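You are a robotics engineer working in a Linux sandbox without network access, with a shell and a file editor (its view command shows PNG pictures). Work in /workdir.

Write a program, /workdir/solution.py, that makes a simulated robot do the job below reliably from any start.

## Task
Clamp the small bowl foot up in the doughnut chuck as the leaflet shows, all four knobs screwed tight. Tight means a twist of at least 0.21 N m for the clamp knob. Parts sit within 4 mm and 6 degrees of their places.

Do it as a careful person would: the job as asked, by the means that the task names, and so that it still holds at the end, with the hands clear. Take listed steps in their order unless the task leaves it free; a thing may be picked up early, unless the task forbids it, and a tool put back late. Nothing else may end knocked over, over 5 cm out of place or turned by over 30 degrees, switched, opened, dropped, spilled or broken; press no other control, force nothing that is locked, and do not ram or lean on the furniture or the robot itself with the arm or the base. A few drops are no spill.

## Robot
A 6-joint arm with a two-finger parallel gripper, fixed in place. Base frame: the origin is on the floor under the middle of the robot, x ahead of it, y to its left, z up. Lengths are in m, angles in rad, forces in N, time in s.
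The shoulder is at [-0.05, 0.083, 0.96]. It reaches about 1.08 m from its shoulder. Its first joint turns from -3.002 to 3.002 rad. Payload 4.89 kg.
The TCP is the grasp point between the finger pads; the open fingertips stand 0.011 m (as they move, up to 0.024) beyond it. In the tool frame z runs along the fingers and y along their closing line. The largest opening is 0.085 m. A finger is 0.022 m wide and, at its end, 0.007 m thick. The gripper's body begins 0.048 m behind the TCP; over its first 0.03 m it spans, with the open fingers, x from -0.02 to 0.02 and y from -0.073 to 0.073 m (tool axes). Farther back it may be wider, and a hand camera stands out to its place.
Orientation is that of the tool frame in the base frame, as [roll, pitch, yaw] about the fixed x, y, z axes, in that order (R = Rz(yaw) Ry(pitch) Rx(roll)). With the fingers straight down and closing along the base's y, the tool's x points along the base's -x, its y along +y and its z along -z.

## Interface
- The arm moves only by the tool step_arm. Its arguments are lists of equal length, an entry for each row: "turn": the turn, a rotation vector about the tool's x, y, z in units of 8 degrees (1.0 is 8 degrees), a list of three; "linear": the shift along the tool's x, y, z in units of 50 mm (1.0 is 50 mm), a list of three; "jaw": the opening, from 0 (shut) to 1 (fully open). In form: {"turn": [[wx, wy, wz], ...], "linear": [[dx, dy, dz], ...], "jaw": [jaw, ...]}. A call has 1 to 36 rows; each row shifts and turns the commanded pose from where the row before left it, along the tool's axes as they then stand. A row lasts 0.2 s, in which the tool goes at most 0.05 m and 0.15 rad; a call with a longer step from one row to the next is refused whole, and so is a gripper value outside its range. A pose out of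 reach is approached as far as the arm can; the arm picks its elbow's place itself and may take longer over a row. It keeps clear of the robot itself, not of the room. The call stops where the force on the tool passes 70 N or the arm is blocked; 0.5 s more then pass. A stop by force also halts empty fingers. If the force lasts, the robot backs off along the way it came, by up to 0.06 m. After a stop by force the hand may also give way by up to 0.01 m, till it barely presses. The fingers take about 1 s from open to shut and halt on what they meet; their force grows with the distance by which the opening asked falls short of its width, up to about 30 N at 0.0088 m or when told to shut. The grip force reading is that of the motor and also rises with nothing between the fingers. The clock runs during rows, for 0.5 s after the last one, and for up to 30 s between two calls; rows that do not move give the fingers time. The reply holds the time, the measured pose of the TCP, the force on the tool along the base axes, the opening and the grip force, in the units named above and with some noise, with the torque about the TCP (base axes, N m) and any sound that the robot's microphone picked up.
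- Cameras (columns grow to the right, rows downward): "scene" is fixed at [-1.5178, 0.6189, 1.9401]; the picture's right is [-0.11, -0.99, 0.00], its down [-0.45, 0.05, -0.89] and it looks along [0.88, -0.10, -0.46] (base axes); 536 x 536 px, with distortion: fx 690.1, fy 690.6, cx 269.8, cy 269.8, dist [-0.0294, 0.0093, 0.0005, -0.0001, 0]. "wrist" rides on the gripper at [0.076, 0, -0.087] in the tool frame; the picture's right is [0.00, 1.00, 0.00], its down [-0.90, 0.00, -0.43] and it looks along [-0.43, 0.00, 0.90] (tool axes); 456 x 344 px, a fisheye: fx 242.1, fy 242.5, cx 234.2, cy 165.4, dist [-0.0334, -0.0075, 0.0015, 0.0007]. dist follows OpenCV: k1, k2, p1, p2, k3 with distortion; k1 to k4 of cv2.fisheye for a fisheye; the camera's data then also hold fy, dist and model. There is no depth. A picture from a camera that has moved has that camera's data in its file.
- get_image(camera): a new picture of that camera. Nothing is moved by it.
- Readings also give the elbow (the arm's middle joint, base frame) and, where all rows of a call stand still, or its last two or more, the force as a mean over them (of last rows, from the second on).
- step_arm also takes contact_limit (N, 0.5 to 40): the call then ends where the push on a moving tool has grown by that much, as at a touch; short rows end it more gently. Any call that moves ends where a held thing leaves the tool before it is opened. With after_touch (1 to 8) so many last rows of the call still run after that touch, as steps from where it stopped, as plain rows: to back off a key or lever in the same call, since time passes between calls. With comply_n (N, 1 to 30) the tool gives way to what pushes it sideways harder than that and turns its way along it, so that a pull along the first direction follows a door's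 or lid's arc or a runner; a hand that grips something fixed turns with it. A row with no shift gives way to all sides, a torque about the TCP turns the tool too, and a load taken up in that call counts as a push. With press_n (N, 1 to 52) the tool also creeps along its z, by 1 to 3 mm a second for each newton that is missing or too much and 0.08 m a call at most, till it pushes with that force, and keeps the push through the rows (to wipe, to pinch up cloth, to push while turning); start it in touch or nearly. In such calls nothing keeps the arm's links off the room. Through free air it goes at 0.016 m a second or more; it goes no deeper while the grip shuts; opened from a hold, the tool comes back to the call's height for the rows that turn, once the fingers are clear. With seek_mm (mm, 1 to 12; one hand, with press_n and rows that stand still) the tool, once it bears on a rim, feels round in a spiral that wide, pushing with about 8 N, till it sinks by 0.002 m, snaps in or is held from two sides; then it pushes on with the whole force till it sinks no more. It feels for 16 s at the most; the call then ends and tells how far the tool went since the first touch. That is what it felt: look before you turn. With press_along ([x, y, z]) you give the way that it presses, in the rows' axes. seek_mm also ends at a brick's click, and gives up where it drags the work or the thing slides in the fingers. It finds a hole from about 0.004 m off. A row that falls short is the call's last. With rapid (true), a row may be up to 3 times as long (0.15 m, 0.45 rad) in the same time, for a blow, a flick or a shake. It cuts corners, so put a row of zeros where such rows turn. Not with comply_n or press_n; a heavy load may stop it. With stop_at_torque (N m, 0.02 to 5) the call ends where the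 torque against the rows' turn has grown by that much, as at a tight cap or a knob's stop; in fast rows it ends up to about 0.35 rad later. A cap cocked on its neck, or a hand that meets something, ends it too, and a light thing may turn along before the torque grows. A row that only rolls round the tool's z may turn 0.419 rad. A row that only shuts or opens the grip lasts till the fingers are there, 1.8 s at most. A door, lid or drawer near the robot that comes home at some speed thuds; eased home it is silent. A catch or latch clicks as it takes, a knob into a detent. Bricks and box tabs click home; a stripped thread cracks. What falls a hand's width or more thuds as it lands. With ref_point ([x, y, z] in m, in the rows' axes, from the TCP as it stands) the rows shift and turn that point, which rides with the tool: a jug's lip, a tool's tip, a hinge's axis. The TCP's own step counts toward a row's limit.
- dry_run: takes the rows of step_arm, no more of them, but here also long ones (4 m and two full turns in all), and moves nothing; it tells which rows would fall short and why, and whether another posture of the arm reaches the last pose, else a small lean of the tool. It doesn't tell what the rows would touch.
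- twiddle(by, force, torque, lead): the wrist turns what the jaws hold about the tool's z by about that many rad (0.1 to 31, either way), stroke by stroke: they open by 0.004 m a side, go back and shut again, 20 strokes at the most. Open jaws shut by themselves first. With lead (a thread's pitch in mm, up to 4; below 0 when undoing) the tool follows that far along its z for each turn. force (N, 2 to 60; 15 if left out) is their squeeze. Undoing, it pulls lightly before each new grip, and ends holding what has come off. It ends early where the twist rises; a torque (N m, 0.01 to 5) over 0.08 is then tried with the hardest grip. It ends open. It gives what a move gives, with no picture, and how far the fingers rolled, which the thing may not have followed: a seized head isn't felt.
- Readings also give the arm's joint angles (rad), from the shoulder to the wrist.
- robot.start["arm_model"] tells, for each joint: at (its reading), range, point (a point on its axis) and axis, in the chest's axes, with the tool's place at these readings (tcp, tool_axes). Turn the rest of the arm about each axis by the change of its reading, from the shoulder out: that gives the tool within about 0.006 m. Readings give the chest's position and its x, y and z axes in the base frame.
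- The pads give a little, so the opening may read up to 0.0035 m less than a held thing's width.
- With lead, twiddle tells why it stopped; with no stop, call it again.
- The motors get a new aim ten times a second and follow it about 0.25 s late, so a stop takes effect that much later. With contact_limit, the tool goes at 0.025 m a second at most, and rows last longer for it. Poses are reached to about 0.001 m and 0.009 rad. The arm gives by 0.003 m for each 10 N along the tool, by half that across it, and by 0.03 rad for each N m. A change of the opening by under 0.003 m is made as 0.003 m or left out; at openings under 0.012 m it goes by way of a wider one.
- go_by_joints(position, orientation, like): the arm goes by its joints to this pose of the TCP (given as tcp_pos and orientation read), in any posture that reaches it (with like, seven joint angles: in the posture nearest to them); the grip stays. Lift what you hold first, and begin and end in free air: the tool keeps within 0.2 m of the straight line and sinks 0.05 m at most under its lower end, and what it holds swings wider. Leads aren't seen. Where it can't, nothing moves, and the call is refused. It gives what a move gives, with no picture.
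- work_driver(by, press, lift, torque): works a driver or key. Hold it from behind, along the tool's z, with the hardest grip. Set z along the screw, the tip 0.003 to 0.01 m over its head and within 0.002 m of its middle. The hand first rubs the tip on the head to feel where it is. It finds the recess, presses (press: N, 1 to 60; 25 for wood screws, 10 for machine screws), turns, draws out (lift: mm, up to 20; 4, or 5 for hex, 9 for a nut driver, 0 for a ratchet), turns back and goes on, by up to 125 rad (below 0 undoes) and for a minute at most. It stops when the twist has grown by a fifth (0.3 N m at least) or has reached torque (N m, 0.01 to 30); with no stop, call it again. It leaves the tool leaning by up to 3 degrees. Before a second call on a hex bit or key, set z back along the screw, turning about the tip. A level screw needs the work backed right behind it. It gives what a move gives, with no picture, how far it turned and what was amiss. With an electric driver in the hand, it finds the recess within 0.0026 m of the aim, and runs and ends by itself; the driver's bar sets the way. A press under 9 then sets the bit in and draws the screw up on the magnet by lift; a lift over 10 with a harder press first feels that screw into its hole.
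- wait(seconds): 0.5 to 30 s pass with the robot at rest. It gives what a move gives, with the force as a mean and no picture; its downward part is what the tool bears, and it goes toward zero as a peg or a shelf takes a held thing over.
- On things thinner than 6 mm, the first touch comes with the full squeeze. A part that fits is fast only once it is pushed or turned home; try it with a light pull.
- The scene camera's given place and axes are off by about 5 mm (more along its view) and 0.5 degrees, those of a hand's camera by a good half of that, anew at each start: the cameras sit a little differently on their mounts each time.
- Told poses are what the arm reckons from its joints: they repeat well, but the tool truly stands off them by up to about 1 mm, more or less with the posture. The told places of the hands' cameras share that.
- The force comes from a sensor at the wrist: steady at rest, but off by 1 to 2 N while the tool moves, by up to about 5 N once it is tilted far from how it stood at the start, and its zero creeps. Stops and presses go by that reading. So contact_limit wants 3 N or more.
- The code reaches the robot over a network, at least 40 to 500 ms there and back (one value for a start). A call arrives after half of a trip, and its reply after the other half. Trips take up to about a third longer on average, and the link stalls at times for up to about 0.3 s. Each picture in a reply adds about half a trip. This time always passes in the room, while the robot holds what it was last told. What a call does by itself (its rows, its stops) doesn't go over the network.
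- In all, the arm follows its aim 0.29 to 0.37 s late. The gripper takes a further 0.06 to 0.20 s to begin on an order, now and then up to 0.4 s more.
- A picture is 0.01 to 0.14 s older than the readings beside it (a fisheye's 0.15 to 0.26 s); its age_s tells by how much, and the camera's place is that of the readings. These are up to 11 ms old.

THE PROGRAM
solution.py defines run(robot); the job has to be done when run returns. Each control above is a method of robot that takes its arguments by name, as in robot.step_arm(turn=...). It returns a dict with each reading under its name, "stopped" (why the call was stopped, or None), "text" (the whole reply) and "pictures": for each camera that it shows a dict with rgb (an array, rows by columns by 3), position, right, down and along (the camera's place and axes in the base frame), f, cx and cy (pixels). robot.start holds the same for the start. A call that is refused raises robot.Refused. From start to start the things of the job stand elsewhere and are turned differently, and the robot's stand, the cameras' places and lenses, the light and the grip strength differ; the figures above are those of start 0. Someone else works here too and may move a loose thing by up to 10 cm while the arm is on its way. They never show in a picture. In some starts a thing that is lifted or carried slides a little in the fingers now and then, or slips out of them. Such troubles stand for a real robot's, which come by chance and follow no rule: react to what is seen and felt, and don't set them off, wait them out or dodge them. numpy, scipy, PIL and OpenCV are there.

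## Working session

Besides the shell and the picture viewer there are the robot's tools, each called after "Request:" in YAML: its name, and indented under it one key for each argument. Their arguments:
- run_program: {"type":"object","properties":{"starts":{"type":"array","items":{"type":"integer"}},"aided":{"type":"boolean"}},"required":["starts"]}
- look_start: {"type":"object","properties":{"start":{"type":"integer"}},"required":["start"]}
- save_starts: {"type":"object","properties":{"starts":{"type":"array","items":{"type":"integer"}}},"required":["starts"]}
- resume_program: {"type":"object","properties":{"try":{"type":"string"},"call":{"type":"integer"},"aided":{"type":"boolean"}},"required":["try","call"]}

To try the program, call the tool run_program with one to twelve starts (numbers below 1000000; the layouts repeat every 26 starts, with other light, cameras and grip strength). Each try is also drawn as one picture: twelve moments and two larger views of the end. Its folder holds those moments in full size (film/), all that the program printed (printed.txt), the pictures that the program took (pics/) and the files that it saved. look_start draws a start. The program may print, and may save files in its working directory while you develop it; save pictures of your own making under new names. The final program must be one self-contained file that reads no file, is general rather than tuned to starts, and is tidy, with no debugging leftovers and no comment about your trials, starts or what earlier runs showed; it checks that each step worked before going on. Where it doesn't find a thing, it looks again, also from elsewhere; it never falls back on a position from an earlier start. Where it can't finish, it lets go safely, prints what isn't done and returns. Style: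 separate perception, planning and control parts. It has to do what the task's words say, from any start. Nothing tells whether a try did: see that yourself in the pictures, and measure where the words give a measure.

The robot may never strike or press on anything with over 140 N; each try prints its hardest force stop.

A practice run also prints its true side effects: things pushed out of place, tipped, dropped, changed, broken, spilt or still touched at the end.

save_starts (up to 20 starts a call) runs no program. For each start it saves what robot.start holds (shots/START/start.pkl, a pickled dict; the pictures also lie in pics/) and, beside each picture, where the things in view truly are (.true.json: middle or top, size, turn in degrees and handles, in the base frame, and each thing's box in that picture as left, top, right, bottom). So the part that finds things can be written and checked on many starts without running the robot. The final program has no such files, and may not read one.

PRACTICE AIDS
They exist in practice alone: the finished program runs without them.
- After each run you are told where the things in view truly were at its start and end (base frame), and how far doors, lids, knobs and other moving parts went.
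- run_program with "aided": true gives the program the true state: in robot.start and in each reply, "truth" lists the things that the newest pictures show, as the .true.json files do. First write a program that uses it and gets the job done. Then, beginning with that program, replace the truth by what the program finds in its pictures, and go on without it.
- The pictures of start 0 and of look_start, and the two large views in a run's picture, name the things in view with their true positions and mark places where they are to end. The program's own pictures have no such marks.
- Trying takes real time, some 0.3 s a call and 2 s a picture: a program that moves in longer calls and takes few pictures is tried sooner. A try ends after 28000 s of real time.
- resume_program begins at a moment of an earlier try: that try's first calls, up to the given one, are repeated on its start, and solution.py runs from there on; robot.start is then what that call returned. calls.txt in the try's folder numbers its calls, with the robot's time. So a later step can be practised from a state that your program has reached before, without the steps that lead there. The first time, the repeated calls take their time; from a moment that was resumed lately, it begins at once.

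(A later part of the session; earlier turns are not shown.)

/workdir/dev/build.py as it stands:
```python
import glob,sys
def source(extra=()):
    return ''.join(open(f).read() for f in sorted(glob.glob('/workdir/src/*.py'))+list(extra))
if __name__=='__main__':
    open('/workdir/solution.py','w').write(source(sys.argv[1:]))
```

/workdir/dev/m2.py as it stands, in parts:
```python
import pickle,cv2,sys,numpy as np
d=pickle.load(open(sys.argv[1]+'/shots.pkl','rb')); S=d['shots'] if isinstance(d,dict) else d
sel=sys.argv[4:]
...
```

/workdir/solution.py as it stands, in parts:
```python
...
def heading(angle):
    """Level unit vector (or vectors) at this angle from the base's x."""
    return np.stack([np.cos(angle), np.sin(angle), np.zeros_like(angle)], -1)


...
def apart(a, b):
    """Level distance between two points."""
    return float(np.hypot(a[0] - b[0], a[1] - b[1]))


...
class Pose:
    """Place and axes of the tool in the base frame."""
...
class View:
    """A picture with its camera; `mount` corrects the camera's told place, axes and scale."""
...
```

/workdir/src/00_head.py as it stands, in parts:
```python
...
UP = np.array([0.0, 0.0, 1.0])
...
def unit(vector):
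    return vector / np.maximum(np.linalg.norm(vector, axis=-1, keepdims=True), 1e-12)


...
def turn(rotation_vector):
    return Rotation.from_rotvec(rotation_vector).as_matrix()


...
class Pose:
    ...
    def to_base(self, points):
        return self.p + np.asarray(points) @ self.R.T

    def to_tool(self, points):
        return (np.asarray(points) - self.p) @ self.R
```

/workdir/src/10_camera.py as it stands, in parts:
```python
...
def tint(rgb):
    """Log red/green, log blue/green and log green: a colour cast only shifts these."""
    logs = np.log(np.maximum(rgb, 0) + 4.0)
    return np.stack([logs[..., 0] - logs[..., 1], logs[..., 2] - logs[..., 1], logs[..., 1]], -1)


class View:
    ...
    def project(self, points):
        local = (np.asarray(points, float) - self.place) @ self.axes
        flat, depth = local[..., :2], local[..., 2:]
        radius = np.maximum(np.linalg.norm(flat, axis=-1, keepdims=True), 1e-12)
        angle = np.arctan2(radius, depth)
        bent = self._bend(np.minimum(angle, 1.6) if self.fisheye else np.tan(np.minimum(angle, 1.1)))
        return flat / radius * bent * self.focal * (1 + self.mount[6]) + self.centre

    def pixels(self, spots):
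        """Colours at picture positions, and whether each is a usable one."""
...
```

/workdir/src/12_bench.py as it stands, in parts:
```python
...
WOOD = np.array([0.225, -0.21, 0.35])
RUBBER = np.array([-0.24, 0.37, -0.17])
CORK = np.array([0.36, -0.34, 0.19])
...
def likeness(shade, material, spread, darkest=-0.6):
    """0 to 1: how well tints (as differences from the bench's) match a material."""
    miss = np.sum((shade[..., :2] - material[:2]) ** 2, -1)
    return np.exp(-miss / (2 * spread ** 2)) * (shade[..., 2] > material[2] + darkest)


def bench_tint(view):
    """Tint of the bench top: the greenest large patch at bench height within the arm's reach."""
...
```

Request:
run_program:
  starts: [39,40,41,43,44,45,46,47,48,49,50,51]
  aided: true

```text
start 39: the program ran to its end; ended at 80 s after 47 calls; force stops 0; side effects: none; picture: runs/010_start39/film.png
truly, at the start (base frame, m): centring block middle [0.87, 0.262, 0.76], turned 78.0 degrees; rim pad middle [0.345, 0.777, 0.744], turned 134.0 degrees; small tenoned bowl middle [0.711, 0.197, 0.77], turned -146.0 degrees; cork collar middle [0.21, 0.677, 0.744], turned 145.0 degrees; clamp ring middle [0.49, 0.539, 0.746], turned -47.0 degrees; stop sleeve middle [0.775, 0.337, 0.771], turned 30.0 degrees; stop sleeve middle [0.6, 0.257, 0.771], turned -45.0 degrees; stop sleeve middle [0.791, 0.08, 0.771], turned -74.0 degrees; stop sleeve middle [0.819, 0.393, 0.771], turned 124.0 degrees; clamp knob middle [0.479, 0.313, 0.749], turned 109.0 degrees; clamp knob middle [0.535, 0.284, 0.749], turned -99.0 degrees; clamp knob middle [0.339, 0.51, 0.749], turned -49.0 degrees; clamp knob middle [0.266, 0.557, 0.749], turned -78.0 degrees; shaft guide middle [0.126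, 0.786, 0.744], turned -45.0 degrees
truly, at the end (base frame, m): centring block middle [0.87, 0.262, 0.76], turned 78.0 degrees; rim pad middle [0.345, 0.777, 0.744], turned 134.0 degrees; small tenoned bowl middle [0.711, 0.197, 0.77], turned -146.0 degrees; cork collar middle [0.21, 0.677, 0.744], turned 145.0 degrees; clamp ring middle [0.49, 0.539, 0.746], turned -47.0 degrees; stop sleeve middle [0.775, 0.337, 0.771], turned 30.0 degrees; stop sleeve middle [0.6, 0.257, 0.771], turned -45.0 degrees; stop sleeve middle [0.791, 0.08, 0.771], turned -74.0 degrees; stop sleeve middle [0.819, 0.393, 0.771], turned 124.0 degrees; clamp knob middle [0.479, 0.313, 0.749], turned 109.0 degrees; clamp knob middle [0.535, 0.284, 0.749], turned -99.0 degrees; clamp knob middle [0.339, 0.51, 0.749], turned -49.0 degrees; clamp knob middle [0.266, 0.557, 0.749], turned -78.0 degrees; shaft guide middle [0.126, 0.786, 0.744], turned -45.0 degrees; mill spring middle [0.062, 0.808, 0.748], turned -45.0 degrees; brass spacer middle [0.133, 0.864, 0.744], turned -45.0 degrees
chuck [0.615 0.405 0.798] 0.784356415271759 45.36636600105957 [-0.0526185  -0.14153457  4.825552  ]

start 40: the program ran to its end; ended at 78 s after 47 calls; force stops 0; side effects: none; picture: runs/010_start40/film.png
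truly, at the start (base frame, m): centring block middle [0.685, 0.333, 0.76], turned 70.0 degrees; rim pad middle [0.337, 0.803, 0.744], turned 34.0 degrees; small tenoned bowl middle [0.632, 0.184, 0.77], turned -45.0 degrees; cork collar middle [0.223, 0.675, 0.744], turned 96.0 degrees; clamp ring middle [0.379, 0.548, 0.746], turned -41.0 degrees; stop sleeve middle [0.871, 0.235, 0.771], turned 173.0 degrees; stop sleeve middle [0.787, 0.303, 0.771], turned -10.0 degrees; stop sleeve middle [0.528, 0.256, 0.771], turned 34.0 degrees; stop sleeve middle [0.773, 0.23, 0.771], turned -31.0 degrees; clamp knob middle [0.337, 0.375, 0.749], turned -111.0 degrees; clamp knob middle [0.45, 0.299, 0.749], turned -40.0 degrees; clamp knob middle [0.203, 0.515, 0.749], turned -107.0 degrees; clamp knob middle [0.164, 0.79, 0.749], turned 105.0 degrees
truly, at the end (base frame, m): centring block middle [0.685, 0.333, 0.76], turned 70.0 degrees; rim pad middle [0.337, 0.803, 0.744], turned 34.0 degrees; small tenoned bowl middle [0.632, 0.184, 0.77], turned -45.0 degrees; cork collar middle [0.223, 0.675, 0.744], turned 96.0 degrees; clamp ring middle [0.379, 0.548, 0.746], turned -41.0 degrees; stop sleeve middle [0.871, 0.235, 0.771], turned 173.0 degrees; stop sleeve middle [0.787, 0.303, 0.771], turned -10.0 degrees; stop sleeve middle [0.528, 0.256, 0.771], turned 34.0 degrees; stop sleeve middle [0.773, 0.23, 0.771], turned -31.0 degrees; clamp knob middle [0.337, 0.375, 0.749], turned -111.0 degrees; clamp knob middle [0.45, 0.299, 0.749], turned -40.0 degrees; clamp knob middle [0.203, 0.515, 0.749], turned -107.0 degrees; clamp knob middle [0.164, 0.79, 0.749], turned 105.0 degrees; mill barrel middle [0.144, 0.903, 0.775], turned -45.0 degrees; shaft guide middle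 [0.055, 0.786, 0.744], turned -45.0 degrees; brass spacer middle [0.062, 0.864, 0.744], turned -45.0 degrees
chuck [0.55  0.405 0.798] 0.8224200010299683 44.86658017263624 [-0.02330971 -0.18491364  4.8910546 ]

start 41: the program ran to its end; ended at 83 s after 45 calls; force stops 0; side effects: none; picture: runs/010_start41/film.png
truly, at the start (base frame, m): centring block middle [0.985, 0.443, 0.76], turned -106.0 degrees; rim pad middle [0.374, 0.89, 0.744], turned -63.0 degrees; small tenoned bowl middle [0.607, 0.368, 0.77], turned 95.0 degrees; cork collar middle [0.234, 0.782, 0.744], turned 130.0 degrees; clamp ring middle [0.553, 0.669, 0.746], turned 134.0 degrees; stop sleeve middle [0.921, 0.286, 0.771], turned -57.0 degrees; stop sleeve middle [0.756, 0.388, 0.771], turned 129.0 degrees; stop sleeve middle [0.761, 0.183, 0.771], turned 93.0 degrees; stop sleeve middle [0.846, 0.242, 0.771], turned -118.0 degrees; clamp knob middle [0.466, 0.524, 0.749], turned -167.0 degrees; clamp knob middle [0.501, 0.471, 0.749], turned -23.0 degrees; clamp knob middle [0.437, 0.756, 0.749], turned 8.0 degrees; clamp knob middle [0.358, 0.677, 0.749], turned 96.0 degrees
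truly, at the end (base frame, m): centring block middle [0.985, 0.443, 0.76], turned -106.0 degrees; rim pad middle [0.374, 0.89, 0.744], turned -63.0 degrees; small tenoned bowl middle [0.607, 0.368, 0.77], turned 95.0 degrees; cork collar middle [0.234, 0.782, 0.744], turned 130.0 degrees; clamp ring middle [0.553, 0.669, 0.746], turned 134.0 degrees; stop sleeve middle [0.921, 0.286, 0.771], turned -57.0 degrees; stop sleeve middle [0.756, 0.388, 0.771], turned 129.0 degrees; stop sleeve middle [0.761, 0.183, 0.771], turned 93.0 degrees; stop sleeve middle [0.846, 0.242, 0.771], turned -118.0 degrees; clamp knob middle [0.466, 0.524, 0.749], turned -167.0 degrees; clamp knob middle [0.501, 0.471, 0.749], turned -23.0 degrees; clamp knob middle [0.437, 0.756, 0.749], turned 8.0 degrees; clamp knob middle [0.358, 0.677, 0.749], turned 96.0 degrees; shaft guide middle [0.161, 0.892, 0.744], turned -45.0 degrees; mill barrel middle [0.25, 1.009, 0.775], turned -45.0 degrees; brass spacer middle [0.168, 0.97, 0.744], turned -45.0 degrees
chuck [0.65  0.52  0.798] 0.7833340764045715 45.65980825409009 [-0.05924702 -0.15505409  4.6647506 ]

start 43: the program ran to its end; ended at 78 s after 43 calls; force stops 0; side effects: none; picture: runs/010_start43/film.png
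truly, at the start (base frame, m): centring block middle [0.991, 0.425, 0.76], turned -178.0 degrees; rim pad middle [0.484, 0.875, 0.744], turned 148.0 degrees; small tenoned bowl middle [0.805, 0.332, 0.77], turned 159.0 degrees; cork collar middle [0.31, 0.829, 0.744], turned -23.0 degrees; clamp ring middle [0.547, 0.66, 0.746], turned -46.0 degrees; stop sleeve middle [0.977, 0.303, 0.771], turned -141.0 degrees; stop sleeve middle [0.613, 0.38, 0.771], turned -44.0 degrees; stop sleeve middle [0.885, 0.159, 0.771], turned 52.0 degrees; stop sleeve middle [0.891, 0.247, 0.771], turned -49.0 degrees; clamp knob middle [0.428, 0.74, 0.749], turned -80.0 degrees; clamp knob middle [0.347, 0.582, 0.749], turned 59.0 degrees; clamp knob middle [0.356, 0.743, 0.749], turned -138.0 degrees; clamp knob middle [0.424, 0.576, 0.749], turned -175.0 degrees
truly, at the end (base frame, m): centring block middle [0.991, 0.425, 0.76], turned -178.0 degrees; rim pad middle [0.484, 0.875, 0.744], turned 148.0 degrees; small tenoned bowl middle [0.805, 0.332, 0.77], turned 159.0 degrees; cork collar middle [0.31, 0.829, 0.744], turned -23.0 degrees; clamp ring middle [0.547, 0.66, 0.746], turned -46.0 degrees; stop sleeve middle [0.977, 0.303, 0.771], turned -141.0 degrees; stop sleeve middle [0.613, 0.38, 0.771], turned -44.0 degrees; stop sleeve middle [0.885, 0.159, 0.771], turned 52.0 degrees; stop sleeve middle [0.891, 0.247, 0.771], turned -49.0 degrees; clamp knob middle [0.428, 0.74, 0.749], turned -80.0 degrees; clamp knob middle [0.347, 0.582, 0.749], turned 59.0 degrees; clamp knob middle [0.356, 0.743, 0.749], turned -138.0 degrees; clamp knob middle [0.424, 0.576, 0.749], turned -175.0 degrees; doughnut chuck leaflet middle [0.799, 0.661, 0.887], turned -45.0 degrees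; shaft guide middle [0.197, 0.857, 0.744], turned -45.0 degrees; mill barrel middle [0.285, 0.974, 0.775], turned -45.0 degrees
chuck [0.685 0.475 0.798] 0.8550082445144653 45.23862528276562 [-0.07618809 -0.12588     4.666198  ]

start 44: the program ran to its end; ended at 82 s after 49 calls; force stops 0; side effects: none; picture: runs/010_start44/film.png
truly, at the start (base frame, m): centring block middle [0.779, 0.291, 0.76], turned -135.0 degrees; rim pad middle [0.419, 0.771, 0.744], turned 35.0 degrees; small tenoned bowl middle [0.613, 0.217, 0.77], turned 47.0 degrees; cork collar middle [0.286, 0.682, 0.744], turned -89.0 degrees; clamp ring middle [0.549, 0.505, 0.746], turned -135.0 degrees; stop sleeve middle [0.898, 0.251, 0.771], turned 96.0 degrees; stop sleeve middle [0.844, 0.114, 0.771], turned 13.0 degrees; stop sleeve middle [0.915, 0.363, 0.771], turned 106.0 degrees; stop sleeve middle [0.857, 0.186, 0.771], turned 120.0 degrees; clamp knob middle [0.516, 0.337, 0.749], turned -166.0 degrees; clamp knob middle [0.412, 0.403, 0.749], turned 31.0 degrees; clamp knob middle [0.395, 0.597, 0.749], turned -148.0 degrees; clamp knob middle [0.337, 0.556, 0.749], turned -156.0 degrees
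truly, at the end (base frame, m): centring block middle [0.779, 0.291, 0.76], turned -135.0 degrees; rim pad middle [0.419, 0.771, 0.744], turned 35.0 degrees; small tenoned bowl middle [0.613, 0.217, 0.77], turned 47.0 degrees; cork collar middle [0.286, 0.682, 0.744], turned -89.0 degrees; clamp ring middle [0.549, 0.505, 0.746], turned -135.0 degrees; stop sleeve middle [0.898, 0.251, 0.771], turned 96.0 degrees; stop sleeve middle [0.844, 0.114, 0.771], turned 13.0 degrees; stop sleeve middle [0.915, 0.363, 0.771], turned 106.0 degrees; stop sleeve middle [0.857, 0.186, 0.771], turned 120.0 degrees; clamp knob middle [0.516, 0.337, 0.749], turned -166.0 degrees; clamp knob middle [0.412, 0.403, 0.749], turned 31.0 degrees; clamp knob middle [0.395, 0.597, 0.749], turned -148.0 degrees; clamp knob middle [0.337, 0.556, 0.749], turned -156.0 degrees; shaft guide middle [0.161, 0.751, 0.744], turned -45.0 degrees; mill barrel middle [0.25, 0.868, 0.775], turned -45.0 degrees; mill spring middle [0.098, 0.772, 0.748], turned -45.0 degrees
chuck [0.655 0.365 0.798] 0.7330094575881958 44.62882138854299 [-0.04671788 -0.16628361  4.750349  ]

start 45: the program ran to its end; ended at 79 s after 47 calls; force stops 0; side effects: none; picture: runs/010_start45/film.png
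truly, at the start (base frame, m): centring block middle [0.792, 0.198, 0.76], turned -156.0 degrees; rim pad middle [0.392, 0.878, 0.744], turned 108.0 degrees; small tenoned bowl middle [0.662, 0.277, 0.77], turned 130.0 degrees; cork collar middle [0.321, 0.693, 0.744], turned -65.0 degrees; clamp ring middle [0.553, 0.578, 0.746], turned -57.0 degrees; stop sleeve middle [0.875, 0.289, 0.771], turned 16.0 degrees; stop sleeve middle [0.95, 0.357, 0.771], turned 76.0 degrees; stop sleeve middle [0.788, 0.074, 0.771], turned 0.0 degrees; stop sleeve middle [0.805, 0.438, 0.771], turned 112.0 degrees; clamp knob middle [0.514, 0.392, 0.749], turned 173.0 degrees; clamp knob middle [0.412, 0.505, 0.749], turned -54.0 degrees; clamp knob middle [0.569, 0.364, 0.749], turned -158.0 degrees; clamp knob middle [0.407, 0.636, 0.749], turned 127.0 degrees
truly, at the end (base frame, m): centring block middle [0.792, 0.198, 0.76], turned -156.0 degrees; rim pad middle [0.392, 0.878, 0.744], turned 108.0 degrees; small tenoned bowl middle [0.662, 0.277, 0.77], turned 130.0 degrees; cork collar middle [0.321, 0.693, 0.744], turned -65.0 degrees; clamp ring middle [0.553, 0.578, 0.746], turned -57.0 degrees; stop sleeve middle [0.875, 0.289, 0.771], turned 16.0 degrees; stop sleeve middle [0.95, 0.357, 0.771], turned 76.0 degrees; stop sleeve middle [0.788, 0.074, 0.771], turned 0.0 degrees; stop sleeve middle [0.805, 0.438, 0.771], turned 112.0 degrees; clamp knob middle [0.514, 0.392, 0.749], turned 173.0 degrees; clamp knob middle [0.412, 0.505, 0.749], turned -54.0 degrees; clamp knob middle [0.569, 0.364, 0.749], turned -158.0 degrees; clamp knob middle [0.407, 0.636, 0.749], turned 127.0 degrees; shaft guide middle [0.161, 0.822, 0.744], turned -45.0 degrees; doughnut chuck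 leaflet middle [0.764, 0.625, 0.887], turned -45.0 degrees; mill barrel middle [0.25, 0.938, 0.775], turned -45.0 degrees
chuck [0.655 0.445 0.798] 0.8044523000717163 44.69176905968021 [-0.0789125  -0.10669494  4.9087076 ]

start 46: the program ran to its end; ended at 90 s after 49 calls; force stops 0; side effects: none; picture: runs/010_start46/film.png
truly, at the start (base frame, m): centring block middle [0.318, -0.796, 0.76], turned -152.0 degrees; rim pad middle [0.769, -0.396, 0.744], turned 163.0 degrees; small tenoned bowl middle [0.221, -0.692, 0.77], turned 147.0 degrees; cork collar middle [0.68, -0.242, 0.744], turned -137.0 degrees; clamp ring middle [0.56, -0.522, 0.746], turned -135.0 degrees; stop sleeve middle [0.095, -0.845, 0.771], turned -85.0 degrees; stop sleeve middle [0.159, -0.786, 0.771], turned 129.0 degrees; stop sleeve middle [0.223, -0.878, 0.771], turned 171.0 degrees; clamp knob middle [0.281, -0.582, 0.749], turned 16.0 degrees; clamp knob middle [0.393, -0.496, 0.749], turned -16.0 degrees; clamp knob middle [0.399, -0.396, 0.749], turned -155.0 degrees; clamp knob middle [0.602, -0.362, 0.749], turned 156.0 degrees; shaft guide middle [0.751, -0.161, 0.744], turned -135.0 degrees; mill spring middle [0.772, -0.098, 0.748], turned -135.0 degrees
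truly, at the end (base frame, m): centring block middle [0.318, -0.796, 0.76], turned -152.0 degrees; rim pad middle [0.769, -0.396, 0.744], turned 163.0 degrees; small tenoned bowl middle [0.221, -0.692, 0.77], turned 147.0 degrees; cork collar middle [0.68, -0.242, 0.744], turned -137.0 degrees; clamp ring middle [0.56, -0.522, 0.746], turned -135.0 degrees; stop sleeve middle [0.081, -0.903, 0.771], turned 174.0 degrees; stop sleeve middle [0.095, -0.845, 0.771], turned -85.0 degrees; clamp knob middle [0.281, -0.582, 0.749], turned 16.0 degrees; clamp knob middle [0.393, -0.496, 0.749], turned -16.0 degrees; clamp knob middle [0.399, -0.396, 0.749], turned -155.0 degrees; clamp knob middle [0.602, -0.362, 0.749], turned 156.0 degrees; shaft guide middle [0.751, -0.161, 0.744], turned -135.0 degrees; mill barrel middle [0.868, -0.25, 0.775], turned -135.0 degrees; brass spacer middle [0.829, -0.168, 0.744], turned -135.0 degrees; mill spring middle [0.772, -0.098, 0.748], turned -135.0 degrees; drive disc middle [0.892, -0.14, 0.744], turned -135.0 degrees
chuck [ 0.37  -0.655  0.798] 0.8067483305931091 -45.03852502903208 [-0.00526404 -0.1723826   4.8479524 ]

start 47: the program ran to its end; ended at 70 s after 45 calls; force stops 0; side effects: none; picture: runs/010_start47/film.png
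truly, at the start (base frame, m): centring block middle [0.719, 0.256, 0.76], turned 54.0 degrees; rim pad middle [0.365, 0.782, 0.744], turned -99.0 degrees; small tenoned bowl middle [0.923, 0.234, 0.77], turned -143.0 degrees; cork collar middle [0.261, 0.644, 0.744], turned 63.0 degrees; clamp ring middle [0.575, 0.576, 0.746], turned -45.0 degrees; stop sleeve middle [0.879, 0.099, 0.771], turned 7.0 degrees; stop sleeve middle [0.83, 0.119, 0.771], turned 75.0 degrees; stop sleeve middle [0.814, 0.164, 0.771], turned -7.0 degrees; stop sleeve middle [0.801, 0.326, 0.771], turned -162.0 degrees; clamp knob middle [0.59, 0.328, 0.749], turned 52.0 degrees; clamp knob middle [0.382, 0.517, 0.749], turned -6.0 degrees; clamp knob middle [0.527, 0.338, 0.749], turned -49.0 degrees; clamp knob middle [0.489, 0.449, 0.749], turned -95.0 degrees; shaft guide middle [0.197, 0.786, 0.744], turned -45.0 degrees
truly, at the end (base frame, m): centring block middle [0.719, 0.256, 0.76], turned 54.0 degrees; rim pad middle [0.365, 0.782, 0.744], turned -99.0 degrees; small tenoned bowl middle [0.923, 0.234, 0.77], turned -143.0 degrees; cork collar middle [0.261, 0.644, 0.744], turned 63.0 degrees; clamp ring middle [0.575, 0.576, 0.746], turned -45.0 degrees; stop sleeve middle [0.879, 0.099, 0.771], turned 7.0 degrees; stop sleeve middle [0.83, 0.119, 0.771], turned 75.0 degrees; stop sleeve middle [0.814, 0.164, 0.771], turned -7.0 degrees; stop sleeve middle [0.801, 0.326, 0.771], turned -162.0 degrees; clamp knob middle [0.59, 0.328, 0.749], turned 52.0 degrees; clamp knob middle [0.382, 0.517, 0.749], turned -6.0 degrees; clamp knob middle [0.527, 0.338, 0.749], turned -49.0 degrees; clamp knob middle [0.489, 0.449, 0.749], turned -95.0 degrees; doughnut chuck leaflet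 middle [0.799, 0.59, 0.887], turned -45.0 degrees
chuck [0.685 0.42  0.798] 0.7260054349899292 45.01407260298883 [-0.04498482 -0.160923    4.7486744 ]

start 48: the program ran to its end; ended at 79 s after 49 calls; force stops 0; side effects: none; picture: runs/010_start48/film.png
truly, at the start (base frame, m): centring block middle [0.717, 0.245, 0.76], turned -42.0 degrees; rim pad middle [0.303, 0.739, 0.744], turned -101.0 degrees; small tenoned bowl middle [0.536, 0.219, 0.77], turned 68.0 degrees; cork collar middle [0.155, 0.612, 0.744], turned -43.0 degrees; clamp ring middle [0.451, 0.56, 0.746], turned -45.0 degrees; stop sleeve middle [0.707, 0.096, 0.771], turned -37.0 degrees; stop sleeve middle [0.878, 0.327, 0.771], turned -124.0 degrees; stop sleeve middle [0.802, 0.301, 0.771], turned 51.0 degrees; stop sleeve middle [0.673, 0.149, 0.771], turned 78.0 degrees; clamp knob middle [0.455, 0.352, 0.749], turned 0.0 degrees; clamp knob middle [0.415, 0.399, 0.749], turned 17.0 degrees; clamp knob middle [0.353, 0.473, 0.749], turned 133.0 degrees; clamp knob middle [0.239, 0.539, 0.749], turned -60.0 degrees
truly, at the end (base frame, m): centring block middle [0.717, 0.245, 0.76], turned -42.0 degrees; rim pad middle [0.303, 0.739, 0.744], turned -101.0 degrees; small tenoned bowl middle [0.536, 0.219, 0.77], turned 68.0 degrees; cork collar middle [0.155, 0.612, 0.744], turned -43.0 degrees; clamp ring middle [0.451, 0.56, 0.746], turned -45.0 degrees; stop sleeve middle [0.707, 0.096, 0.771], turned -37.0 degrees; stop sleeve middle [0.878, 0.327, 0.771], turned -124.0 degrees; stop sleeve middle [0.802, 0.301, 0.771], turned 51.0 degrees; stop sleeve middle [0.673, 0.149, 0.771], turned 78.0 degrees; clamp knob middle [0.455, 0.352, 0.749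], turned 0.0 degrees; clamp knob middle [0.415, 0.399, 0.749], turned 17.0 degrees; clamp knob middle [0.353, 0.473, 0.749], turned 133.0 degrees; clamp knob middle [0.239, 0.539, 0.749], turned -60.0 degrees; shaft guide middle [0.091, 0.751, 0.744], turned -45.0 degrees; mill spring middle [0.027, 0.772, 0.748], turned -45.0 degrees; brass spacer middle [0.098, 0.829, 0.744], turned -45.0 degrees
chuck [0.58  0.375 0.798] 0.8538014888763428 45.38475819754213 [-0.09962344 -0.0953474   4.840655  ]

start 49: the program ran to its end; ended at 79 s after 47 calls; force stops 0; side effects: none; picture: runs/010_start49/film.png
truly, at the start (base frame, m): centring block middle [0.802, 0.313, 0.76], turned -152.0 degrees; rim pad middle [0.434, 0.789, 0.744], turned 47.0 degrees; small tenoned bowl middle [0.662, 0.196, 0.77], turned 58.0 degrees; cork collar middle [0.215, 0.652, 0.744], turned -141.0 degrees; clamp ring middle [0.477, 0.549, 0.746], turned -43.0 degrees; stop sleeve middle [0.884, 0.122, 0.771], turned -165.0 degrees; stop sleeve middle [0.739, 0.129, 0.771], turned 26.0 degrees; stop sleeve middle [0.769, 0.024, 0.771], turned 43.0 degrees; stop sleeve middle [0.814, 0.186, 0.771], turned -162.0 degrees; clamp knob middle [0.427, 0.381, 0.749], turned -27.0 degrees; clamp knob middle [0.292, 0.606, 0.749], turned 59.0 degrees; clamp knob middle [0.556, 0.279, 0.749], turned 85.0 degrees; clamp knob middle [0.326, 0.673, 0.749], turned 95.0 degrees
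truly, at the end (base frame, m): centring block middle [0.802, 0.313, 0.76], turned -152.0 degrees; rim pad middle [0.434, 0.789, 0.744], turned 47.0 degrees; small tenoned bowl middle [0.662, 0.196, 0.77], turned 58.0 degrees; cork collar middle [0.215, 0.652, 0.744], turned -141.0 degrees; clamp ring middle [0.477, 0.549, 0.746], turned -43.0 degrees; stop sleeve middle [0.884, 0.122, 0.771], turned -165.0 degrees; stop sleeve middle [0.739, 0.129, 0.771], turned 26.0 degrees; stop sleeve middle [0.769, 0.024, 0.771], turned 43.0 degrees; stop sleeve middle [0.814, 0.186, 0.771], turned -162.0 degrees; clamp knob middle [0.427, 0.381, 0.749], turned -27.0 degrees; clamp knob middle [0.292, 0.606, 0.749], turned 59.0 degrees; clamp knob middle [0.556, 0.279, 0.749], turned 85.0 degrees; clamp knob middle [0.326, 0.673, 0.749], turned 95.0 degrees; shaft guide middle [0.161, 0.751, 0.744], turned -45.0 degrees; mill barrel middle [0.25, 0.868, 0.775], turned -45.0 degrees; brass spacer middle [0.168, 0.829, 0.744], turned -45.0 degrees
chuck [0.65  0.37  0.798] 0.8096886873245239 45.14986350757558 [-0.06210375 -0.15575933  4.6520424 ]

start 50: the program ran to its end; ended at 90 s after 47 calls; force stops 0; side effects: none; picture: runs/010_start50/film.png
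truly, at the start (base frame, m): centring block middle [0.763, 0.356, 0.76], turned -111.0 degrees; rim pad middle [0.373, 0.755, 0.744], turned -70.0 degrees; small tenoned bowl middle [0.67, 0.212, 0.77], turned -156.0 degrees; cork collar middle [0.2, 0.69, 0.744], turned -8.0 degrees; clamp ring middle [0.514, 0.546, 0.746], turned 52.0 degrees; stop sleeve middle [0.768, 0.115, 0.771], turned -82.0 degrees; stop sleeve middle [0.563, 0.278, 0.771], turned -122.0 degrees; stop sleeve middle [0.817, 0.135, 0.771], turned -78.0 degrees; stop sleeve middle [0.917, 0.223, 0.771], turned 177.0 degrees; clamp knob middle [0.481, 0.384, 0.749], turned -133.0 degrees; clamp knob middle [0.267, 0.518, 0.749], turned 55.0 degrees; clamp knob middle [0.32, 0.603, 0.749], turned 112.0 degrees; clamp knob middle [0.375, 0.458, 0.749], turned 103.0 degrees
truly, at the end (base frame, m): centring block middle [0.763, 0.356, 0.76], turned -111.0 degrees; rim pad middle [0.373, 0.755, 0.744], turned -70.0 degrees; small tenoned bowl middle [0.67, 0.212, 0.77], turned -156.0 degrees; cork collar middle [0.2, 0.69, 0.744], turned -8.0 degrees; clamp ring middle [0.514, 0.546, 0.746], turned 52.0 degrees; stop sleeve middle [0.768, 0.115, 0.771], turned -82.0 degrees; stop sleeve middle [0.563, 0.278, 0.771], turned -122.0 degrees; stop sleeve middle [0.817, 0.135, 0.771], turned -78.0 degrees; stop sleeve middle [0.917, 0.223, 0.771], turned 177.0 degrees; clamp knob middle [0.481, 0.384, 0.749], turned -133.0 degrees; clamp knob middle [0.267, 0.518, 0.749], turned 55.0 degrees; clamp knob middle [0.32, 0.603, 0.749], turned 112.0 degrees; clamp knob middle [0.375, 0.458, 0.749], turned 103.0 degrees; doughnut chuck leaflet middle [0.739, 0.59, 0.887], turned -45.0 degrees; shaft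 guide middle [0.126, 0.786, 0.744], turned -45.0 degrees
chuck [0.62  0.41  0.798] 0.780763566493988 45.47627829610268 [-0.05627871 -0.11514711  4.811     ]

start 51: the program ran to its end; ended at 85 s after 45 calls; force stops 0; side effects: none; picture: runs/010_start51/film.png
truly, at the start (base frame, m): centring block middle [1.012, 0.389, 0.76], turned -125.0 degrees; rim pad middle [0.564, 0.813, 0.744], turned -117.0 degrees; small tenoned bowl middle [0.765, 0.292, 0.77], turned -64.0 degrees; cork collar middle [0.378, 0.747, 0.744], turned 140.0 degrees; clamp ring middle [0.626, 0.569, 0.746], turned -50.0 degrees; stop sleeve middle [0.886, 0.123, 0.771], turned 18.0 degrees; stop sleeve middle [0.895, 0.208, 0.771], turned -110.0 degrees; stop sleeve middle [0.63, 0.325, 0.771], turned -36.0 degrees; stop sleeve middle [0.903, 0.263, 0.771], turned 26.0 degrees; clamp knob middle [0.506, 0.692, 0.749], turned -62.0 degrees; clamp knob middle [0.521, 0.485, 0.749], turned -33.0 degrees; clamp knob middle [0.572, 0.42, 0.749], turned -8.0 degrees; clamp knob middle [0.43, 0.628, 0.749], turned -75.0 degrees
truly, at the end (base frame, m): centring block middle [1.012, 0.389, 0.76], turned -125.0 degrees; rim pad middle [0.564, 0.813, 0.744], turned -117.0 degrees; small tenoned bowl middle [0.765, 0.292, 0.77], turned -64.0 degrees; cork collar middle [0.378, 0.747, 0.744], turned 140.0 degrees; clamp ring middle [0.626, 0.569, 0.746], turned -50.0 degrees; stop sleeve middle [0.886, 0.123, 0.771], turned 18.0 degrees; stop sleeve middle [0.895, 0.208, 0.771], turned -110.0 degrees; stop sleeve middle [0.63, 0.325, 0.771], turned -36.0 degrees; stop sleeve middle [0.903, 0.263, 0.771], turned 26.0 degrees; clamp knob middle [0.506,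 0.692, 0.749], turned -62.0 degrees; clamp knob middle [0.521, 0.485, 0.749], turned -33.0 degrees; clamp knob middle [0.572, 0.42, 0.749], turned -8.0 degrees; clamp knob middle [0.43, 0.628, 0.749], turned -75.0 degrees; shaft guide middle [0.232, 0.822, 0.744], turned -45.0 degrees; mill barrel middle [0.32, 0.938, 0.775], turned -45.0 degrees; brass spacer middle [0.239, 0.899, 0.744], turned -45.0 degrees
chuck [0.725 0.445 0.798] 0.760172426700592 45.041315391384984 [-0.01353979 -0.22974253  4.6690474 ]
```

```bash
cd /workdir; cat > dev/common.py <<'EOF'
import sys,glob,pickle,json,time
sys.path.insert(0,'/workdir/dev')
import build
exec(compile(build.source(),'src','exec'),globals())
np.set_printoptions(precision=4,suppress=True,linewidth=200)
RUNS=sorted(glob.glob('/workdir/runs/00[89]_*')+glob.glob('/workdir/runs/010_*'),key=lambda r:int(r.split('start')[-1])%26)
def load(r):
    d=pickle.load(open(r+'/shots.pkl','rb')); m=np.zeros(7)
    d['views']=[View(s['pic'],m,Pose(s['p'],s['R']),s['gap']) for s in d['shots']]; d['mount']=m
    d['V']={}
    for s,v in zip(d['shots'],d['views']): d['V'].setdefault(s['tag'],v); v.tag=s['tag']
    d['start']=int(r.split('start')[-1]); return d
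def save(name,im,sc=1):
    im=np.clip(im,0,255).astype(np.uint8)
    if sc!=1: im=cv2.resize(im,None,fx=sc,fy=sc,interpolation=cv2.INTER_CUBIC)
    cv2.imwrite('/workdir/view/'+name+'.png',im[...,::-1] if im.ndim==3 else im)
def tile(L,n):
    L=list(L)
    while len(L)%n:L.append(np.zeros_like(L[0]))
    return np.vstack([np.hstack(L[i:i+n]) for i in range(0,len(L),n)])
EOF
python3 - <<'EOF'
exec(open('/workdir/dev/common.py').read())
rows=[]
for r in RUNS:
    d=pickle.load(open(r+'/shots.pkl','rb')); s=int(r.split('start')[-1])%26
    yaw=np.round(d['yaw']/(np.pi/4))*np.pi/4; D,L=heading(yaw),heading(yaw+np.pi/2); c=d['chuck']
    for t in json.load(open(f'/workdir/shots/{s}/pics/000_scene.true.json'))['things']:
        P=np.array(t['centre']); rows.append((t['name'].split()[-1],s,(P-c)@L,(P-c)@D,apart(P,c),apart(P,[.06,0])))
for n in ['block','pad','bowl','collar','ring','sleeve','knob']:
    R=[x for x in rows if x[0]==n]; A=np.array([x[2:] for x in R])
    print(n,'L %.2f..%.2f D %.2f..%.2f'%(A[:,0].min(),A[:,0].max(),A[:,1].min(),A[:,1].max()),'near chuck',[(x[1],round(x[4],3),round(x[2],2),round(x[3],2)) for x in sorted(R,key=lambda x:x[4])[:6]].__repr__().replace('np.float64',''))
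print('near wall',[(x[0],x[1],round(x[2],3),round(x[3],2),round(x[5],2)) for x in sorted(rows,key=lambda x:x[2])[:22]].__repr__().replace('np.float64',''))
print('back',[(x[0],x[1],round(x[2],3),round(x[3],2),round(x[5],2)) for x in sorted(rows,key=lambda x:-x[3])[:22]].__repr__().replace('np.float64',''))
EOF
```

```text
block L -0.31..-0.13 D -0.09..0.19 near chuck [(7, 0.135, (-0.13), (0.01)), (18, 0.144, (-0.14), (0.04)), (20, 0.15, (-0.14), (0.06)), (24, 0.153, (-0.14), (0.06)), (14, 0.153, (-0.15), (0.04)), (4, 0.161, (-0.15), (0.06))]
pad L 0.36..0.51 D 0.03..0.17 near chuck [(7, 0.362, (0.36), (0.05)), (8, 0.4, (0.39), (0.08)), (25, 0.402, (0.37), (0.15)), (24, 0.424, (0.42), (0.07)), (0, 0.434, (0.42), (0.1)), (3, 0.44, (0.42), (0.13))]
bowl L -0.30..-0.07 D -0.16..0.04 near chuck [(12, 0.143, (-0.14), (0.01)), (2, 0.149, (-0.11), (-0.1)), (20, 0.154, (-0.13), (-0.08)), (18, 0.154, (-0.07), (-0.13)), (0, 0.156, (-0.14), (-0.08)), (6, 0.156, (-0.15), (-0.03))]
collar L 0.37..0.53 D -0.14..0.09 near chuck [(0, 0.382, (0.37), (-0.09)), (19, 0.416, (0.41), (-0.06)), (14, 0.424, (0.42), (-0.04)), (1, 0.44, (0.44), (-0.04)), (25, 0.46, (0.46), (-0.03)), (8, 0.46, (0.45), (-0.1))]
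ring L 0.14..0.26 D -0.02..0.04 near chuck [(2, 0.147, (0.14), (-0.02)), (25, 0.159, (0.16), (0.02)), (8, 0.161, (0.16), (-0.01)), (7, 0.165, (0.16), (-0.02)), (19, 0.168, (0.17), (0.02)), (24, 0.172, (0.17), (0.02))]
sleeve L -0.38..0.10 D -0.17..0.24 near chuck [(8, 0.107, (0.02), (-0.11)), (4, 0.109, (0.1), (-0.03)), (9, 0.111, (-0.03), (0.11)), (10, 0.114, (-0.09), (0.07)), (3, 0.116, (-0.03), (0.11)), (17, 0.119, (-0.02), (-0.12))]
knob L -0.16..0.57 D -0.17..0.18 near chuck [(11, 0.105, (-0.07), (-0.07)), (16, 0.107, (0.1), (-0.03)), (0, 0.111, (0.06), (-0.1)), (20, 0.115, (-0.01), (-0.11)), (19, 0.118, (0.0), (-0.12)), (6, 0.12, (0.09), (-0.08))]
near wall [('sleeve', 20, (-0.38), (-0.03), 0.9), ('sleeve', 17, (-0.365), (-0.08), 0.84), ('sleeve', 21, (-0.364), (-0.09), 0.82), ('sleeve', 3, (-0.363), (-0.09), 0.69), ('sleeve', 15, (-0.357), (0.03), 0.91), ('sleeve', 19, (-0.356), (-0.17), 0.73), ('sleeve', 13, (-0.354), (-0.11), 0.74), ('sleeve', 1, (-0.347), (-0.01), 0.85), ('sleeve', 14, (-0.347), (0.11), 0.84), ('sleeve', 24, (-0.342), (0.08), 0.89), ('sleeve', 8, (-0.342), (-0.12), 0.8), ('sleeve', 6, (-0.342), (0.1), 0.88), ('sleeve', 25, (-0.342), (-0.11), 0.84), ('sleeve', 23, (-0.341), (-0.01), 0.83), ('sleeve', 16, (-0.337), (-0.14), 0.67), ('sleeve', 3, (-0.337), (0.09), 0.82), ('sleeve', 15, (-0.335), (-0.06), 0.82), ('sleeve', 9, (-0.334), (-0.11), 0.76), ('sleeve', 24, (-0.334), (-0.06), 0.77), ('sleeve', 11, (-0.334), (0.12), 0.84), ('sleeve', 7, (-0.331), (-0.08), 0.67), ('sleeve', 23, (-0.329), (-0.16), 0.71)]
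back [('sleeve', 7, (-0.19), (0.24), 0.9), ('sleeve', 5, (-0.284), (0.23), 1.04), ('leaflet', 14, (0.045), (0.21), 0.84), ('leaflet', 11, (0.054), (0.21), 0.75), ('leaflet', 7, (0.106), (0.2), 0.84), ('block', 16, (-0.307), (0.19), 0.94), ('knob', 11, (0.309), (0.18), 0.73), ('sleeve', 18, (-0.185), (0.18), 0.93), ('block', 15, (-0.291), (0.18), 1.03), ('block', 17, (-0.252), (0.18), 1.02), ('sleeve', 22, (-0.245), (0.18), 0.88), ('pad', 12, (0.42), (0.17), 0.89), ('sleeve', 0, (-0.318), (0.17), 1.02), ('block', 9, (-0.249), (0.17), 0.97), ('block', 25, (-0.243), (0.16), 1.03), ('sleeve', 4, (-0.229), (0.16), 1.02), ('block', 12, (-0.239), (0.16), 0.93), ('pad', 1, (0.482), (0.16), 0.97), ('sleeve', 19, (-0.271), (0.15), 0.96), ('pad', 25, (0.374), (0.15), 0.96), ('pad', 23, (0.449), (0.14), 0.87), ('pad', 17, (0.425), (0.14), 0.97)]
```

```bash
cd /workdir; cat > src/14_edges.py <<'EOF'


# Colour differences count for more than shading when an edge is sought.
OPPONENT = np.array([[1.0, -1.0, 0.0], [0.35, 0.35, -0.7], [0.12, 0.12, 0.12]])


@dataclass
class Edges:
    """Points of a model's outline (in its own frame) and the lines on which a view shows them."""
    view: View
    points: np.ndarray
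    spots: np.ndarray
    normals: np.ndarray
    inside: np.ndarray
    outside: np.ndarray

    def only(self, keep):
        return Edges(self.view, self.points[keep], self.spots[keep], self.normals[keep],
                     self.inside[keep], self.outside[keep])

    def misses(self, frame):
        """Pixels by which the model, standing at `frame`, misses the edges."""
        return np.sum((self.view.project(frame.to_base(self.points)) - self.spots) * self.normals, -1)


def find_edges(view, frame, points, tangents, outward, span, weights=OPPONENT, least=2.0):
    """The strongest edge within `span` pixels of each outline point of a model."""
    spots = view.project(frame.to_base(points))
    along = unit(view.project(frame.to_base(points + 1e-4 * tangents)) - spots)
    normals = along[:, ::-1] * [1, -1]
    normals *= np.sign(np.sum(normals * (view.project(frame.to_base(points + 1e-4 * outward)) - spots), -1))[:, None]
    offsets = np.arange(-span - 2.5, span + 2.6, 0.5)
    lines = spots[:, None] + offsets[:, None] * normals[:, None]
    colours, seen = view.pixels(lines + np.array([-0.7, 0, 0.7])[:, None, None, None] * along[:, None])
    colours = colours.mean(0)
    slope = np.linalg.norm(ndimage.gaussian_filter1d(colours @ weights.T, 1.4, axis=1, order=1), axis=-1) * 2
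    peak = 5 + slope[:, 5:-5].argmax(1)
    rows = np.arange(len(points))
    before, top, after = (slope[rows, peak + step] for step in (-1, 0, 1))
    exact = offsets[peak] + 0.25 * (before - after) / np.minimum(before - 2 * top + after, -1e-6)
    edges = Edges(view, points, spots + exact[:, None] * normals, normals,
                  tint(colours[rows, peak - 5]), tint(colours[rows, peak + 5]))
    return edges.only(seen.all((0, 2)) & (top >= np.maximum(before, after)) & (top > least))


def round_edges(view, frame, circles, span, hole=False, count=90, middle=np.zeros(3), **options):
    """Edges of a turned shape's silhouette, or of what shows through its hole; circles are (radius, height)."""
    outward = heading(np.arange(count) * 2 * np.pi / count)
    radius, height = np.array(circles, float).T
    eye = frame.to_tool(view.place) - middle
    reach = (radius[:, None] - outward @ eye) / (eye[2] - height)[:, None]
    pick = reach.argmin(0) if hole else reach.argmax(0)
    points = middle + outward * radius[pick, None] + UP * height[pick, None]
    return find_edges(view, frame, points, np.cross(UP, outward), -outward if hole else outward, span, **options)


def rod_edges(view, frame, foot, radius, heights, span, **options):
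    """Edges of the two sides of an upright rod."""
    side = unit(np.cross(UP, frame.to_tool(view.place) - foot))
    outward = np.repeat([side, -side], len(heights), axis=0)
    points = foot + outward * radius + np.tile(heights, 2)[:, None] * UP
    return find_edges(view, frame, points, np.tile(UP, (len(points), 1)), outward, span, **options)


def standing(place, yaw=0.0):
    """Frame of a thing that stands level."""
    return Pose(np.array(place, float), turn(UP * yaw))
EOF
cat > dev/t2.py <<'EOF'
exec(open('/workdir/dev/common.py').read())
# free-dimension bundle adjustment on chuck, ring, pad, collar
def bundle(d,show=False,nm=7):
    T={t['name'].split()[-1]:np.array(t['centre']) for t in d['truth']}
    b=bench_tint(d['V']['first']); m=d['mount']
    O={'chuck':[d['chuck'][0],d['chuck'][1],.798,.1,0],'ring':[*T['ring'][:2],.752,.092,.035],'pad':[*T['pad'][:2],.748,.068,.05],'collar':[*T['collar'][:2],.748,.044,.023]}
    TH={'chuck':.018,'ring':.012,'pad':.008,'collar':.008}; M={'chuck':WOOD,'ring':WOOD,'pad':RUBBER,'collar':CORK}
    names=list(O); x=np.r_[m,np.ravel([O[k] for k in names])]
    for span in (9,4,2.5,2):
        E=[]
        for v in d['views']:
            for i,k in enumerate(names):
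                q=x[7+5*i:12+5*i]; f=standing(q[:3])
                if np.linalg.norm(v.place-q[:3])>.42 or apart(v.place,q)>.22: continue
                for j,hole in ((3,False),(4,True)):
                    if q[j]==0 or (k=='chuck' and hole): continue
                    e=round_edges(v,f,[(q[j],0),(q[j],-TH[k])],span,hole)
                    e=e.only((likeness(e.inside-b,M[k],.1)>.4)&(np.linalg.norm((e.outside-b)[:,:2],axis=1)<.1)&(e.points[:,2]==0))
                    if len(e.points)>5:E.append((i,j,q[j],e))
        def res(x):
            m[:]=x[:7]; r=[]
            for i,j,r0,e in E:
                q=x[7+5*i:12+5*i]; P=q[:3]+e.points*[q[j]/r0,q[j]/r0,1]
                r.append(np.sum((e.view.project(P)-e.spots)*e.normals,-1))
            return np.concatenate(r+[x[:6]/[.003,.003,.003,.006,.006,.006]*.3,[x[6]/(.01 if nm==7 else 1e-6)*.3,x[11]]])
        s=least_squares(res,x,loss='soft_l1',f_scale=.3,x_scale=1e-3); x=s.x; r=res(x)
    print(d['start'],'mount',np.round(x[:7]*1000,1),'rms %.2f med %.2f'%(r.std(),np.median(abs(r))),len(r))
    print('    chuck',np.round(x[7:11]*1000,1),*[f"{k} {np.round((x[7+5*i:12+5*i]-[*T[k][:2],.74,0,0])*1000,1)}" for i,k in enumerate(names) if i])
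    if show:
        for i,j,r0,e in E:
            if i==0:
                q=x[7:12]; s=least_squares(lambda u:np.sum((e.view.project(q[:3]+u+e.points*[q[j]/r0,q[j]/r0,1])-e.spots)*e.normals,-1),np.zeros(3),loss='soft_l1',f_scale=.3,x_scale=1e-3)
                if len(e.points)>40: print('      ',e.view.tag,len(e.points),np.round(s.x*1000,2),'%.2f'%s.fun.std())
    return x
if __name__=='__main__':
    for i,r in enumerate(RUNS[:5]): bundle(load(r),i<2)
EOF
time python3 dev/t2.py
```

```text
26 mount [-2.7  1.5 -2.5  1.8 -1.7  0.2  0.6] rms 0.14 med 0.09 2013
    chuck [691.5 410.3 796.2  95.9] ring [ 0.2 -1.7 12.2 92.  34. ] pad [ 0.4 -0.3  5.6 68.4 49.5] collar [-0.  -1.5  7.7 44.  23.1]
       s1 56 [ 0.15 -0.03  0.23] 0.11
       c0 61 [ 0.   -0.08  0.15] 0.14
       c1 62 [ 0.   -0.   -0.03] 0.09
       c2 59 [-0.07  0.25 -0.14] 0.11
       c3 52 [ 0.18 -0.19 -0.07] 0.11
       c4 43 [-0.1  -0.01 -0.33] 0.09
       c5 66 [-0.12  0.01 -0.02] 0.07
       c6 60 [-0.01 -0.16 -0.01] 0.18
27 mount [ 0.3 -3.6  3.3 -1.8 -2.9 -0.4  2.6] rms 0.15 med 0.09 1604
    chuck [654.1 446.6 788.4  95.9] ring [-2.4 -0.7  4.6 91.8 34.3] pad [ 158331.5  125797.3  -46155.  -249569.6  128753.1] collar [-2.3 -0.6  0.7 43.8 23.2]
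       s1 84 [-0.28 -0.18  0.04] 0.09
       c0 84 [0.05 0.18 0.04] 0.08
       c1 76 [ 0.29 -0.01 -0.11] 0.10
       c2 79 [-0.22 -0.07 -0.  ] 0.11
       c3 83 [ 0.09 -0.03 -0.07] 0.14
       c4 69 [-0.02  0.14  0.08] 0.09
       c5 72 [-0.07  0.14 -0.09] 0.09
       c6 83 [ 0.32 -0.05 -0.1 ] 0.08
28 mount [ 0.4 -0.5  2.8 -2.7 -1.2  0.  -0.1] rms 0.15 med 0.09 2229
    chuck [549.3 412.1 796.4  95.9] ring [-0.6  0.8 12.1 91.9 34.2] pad [-0.9  0.5  8.5 67.7 49.3] collar [-0.2  0.4  8.7 43.8 23.3]
29 mount [-1.2  0.5 -1.1  2.1  6.1 -1.8 -0.5] rms 0.14 med 0.08 1873
    chuck [549.6 411.5 794.4  96.1] ring [-0.5 -0.2 10.6 92.  34. ] pad [   7511.2  -21486.3 -101606.7   -2701.4    2915.6] collar [-0.7  0.1  6.7 43.9 23.1]
30 mount [ 0.4  0.6 -0.5  5.9  1.3  3.5  0.1] rms 0.15 med 0.10 2036
    chuck [725.8 446.9 796.   95.9] ring [-0.9  0.1 12.  92.  34.2] pad [-0.8  0.2  8.3 67.7 49.2] collar [-1.  -0.2  8.1 43.9 23.3]
real	0m10.524s
user	0m16.050s
sys	0m0.168s
```

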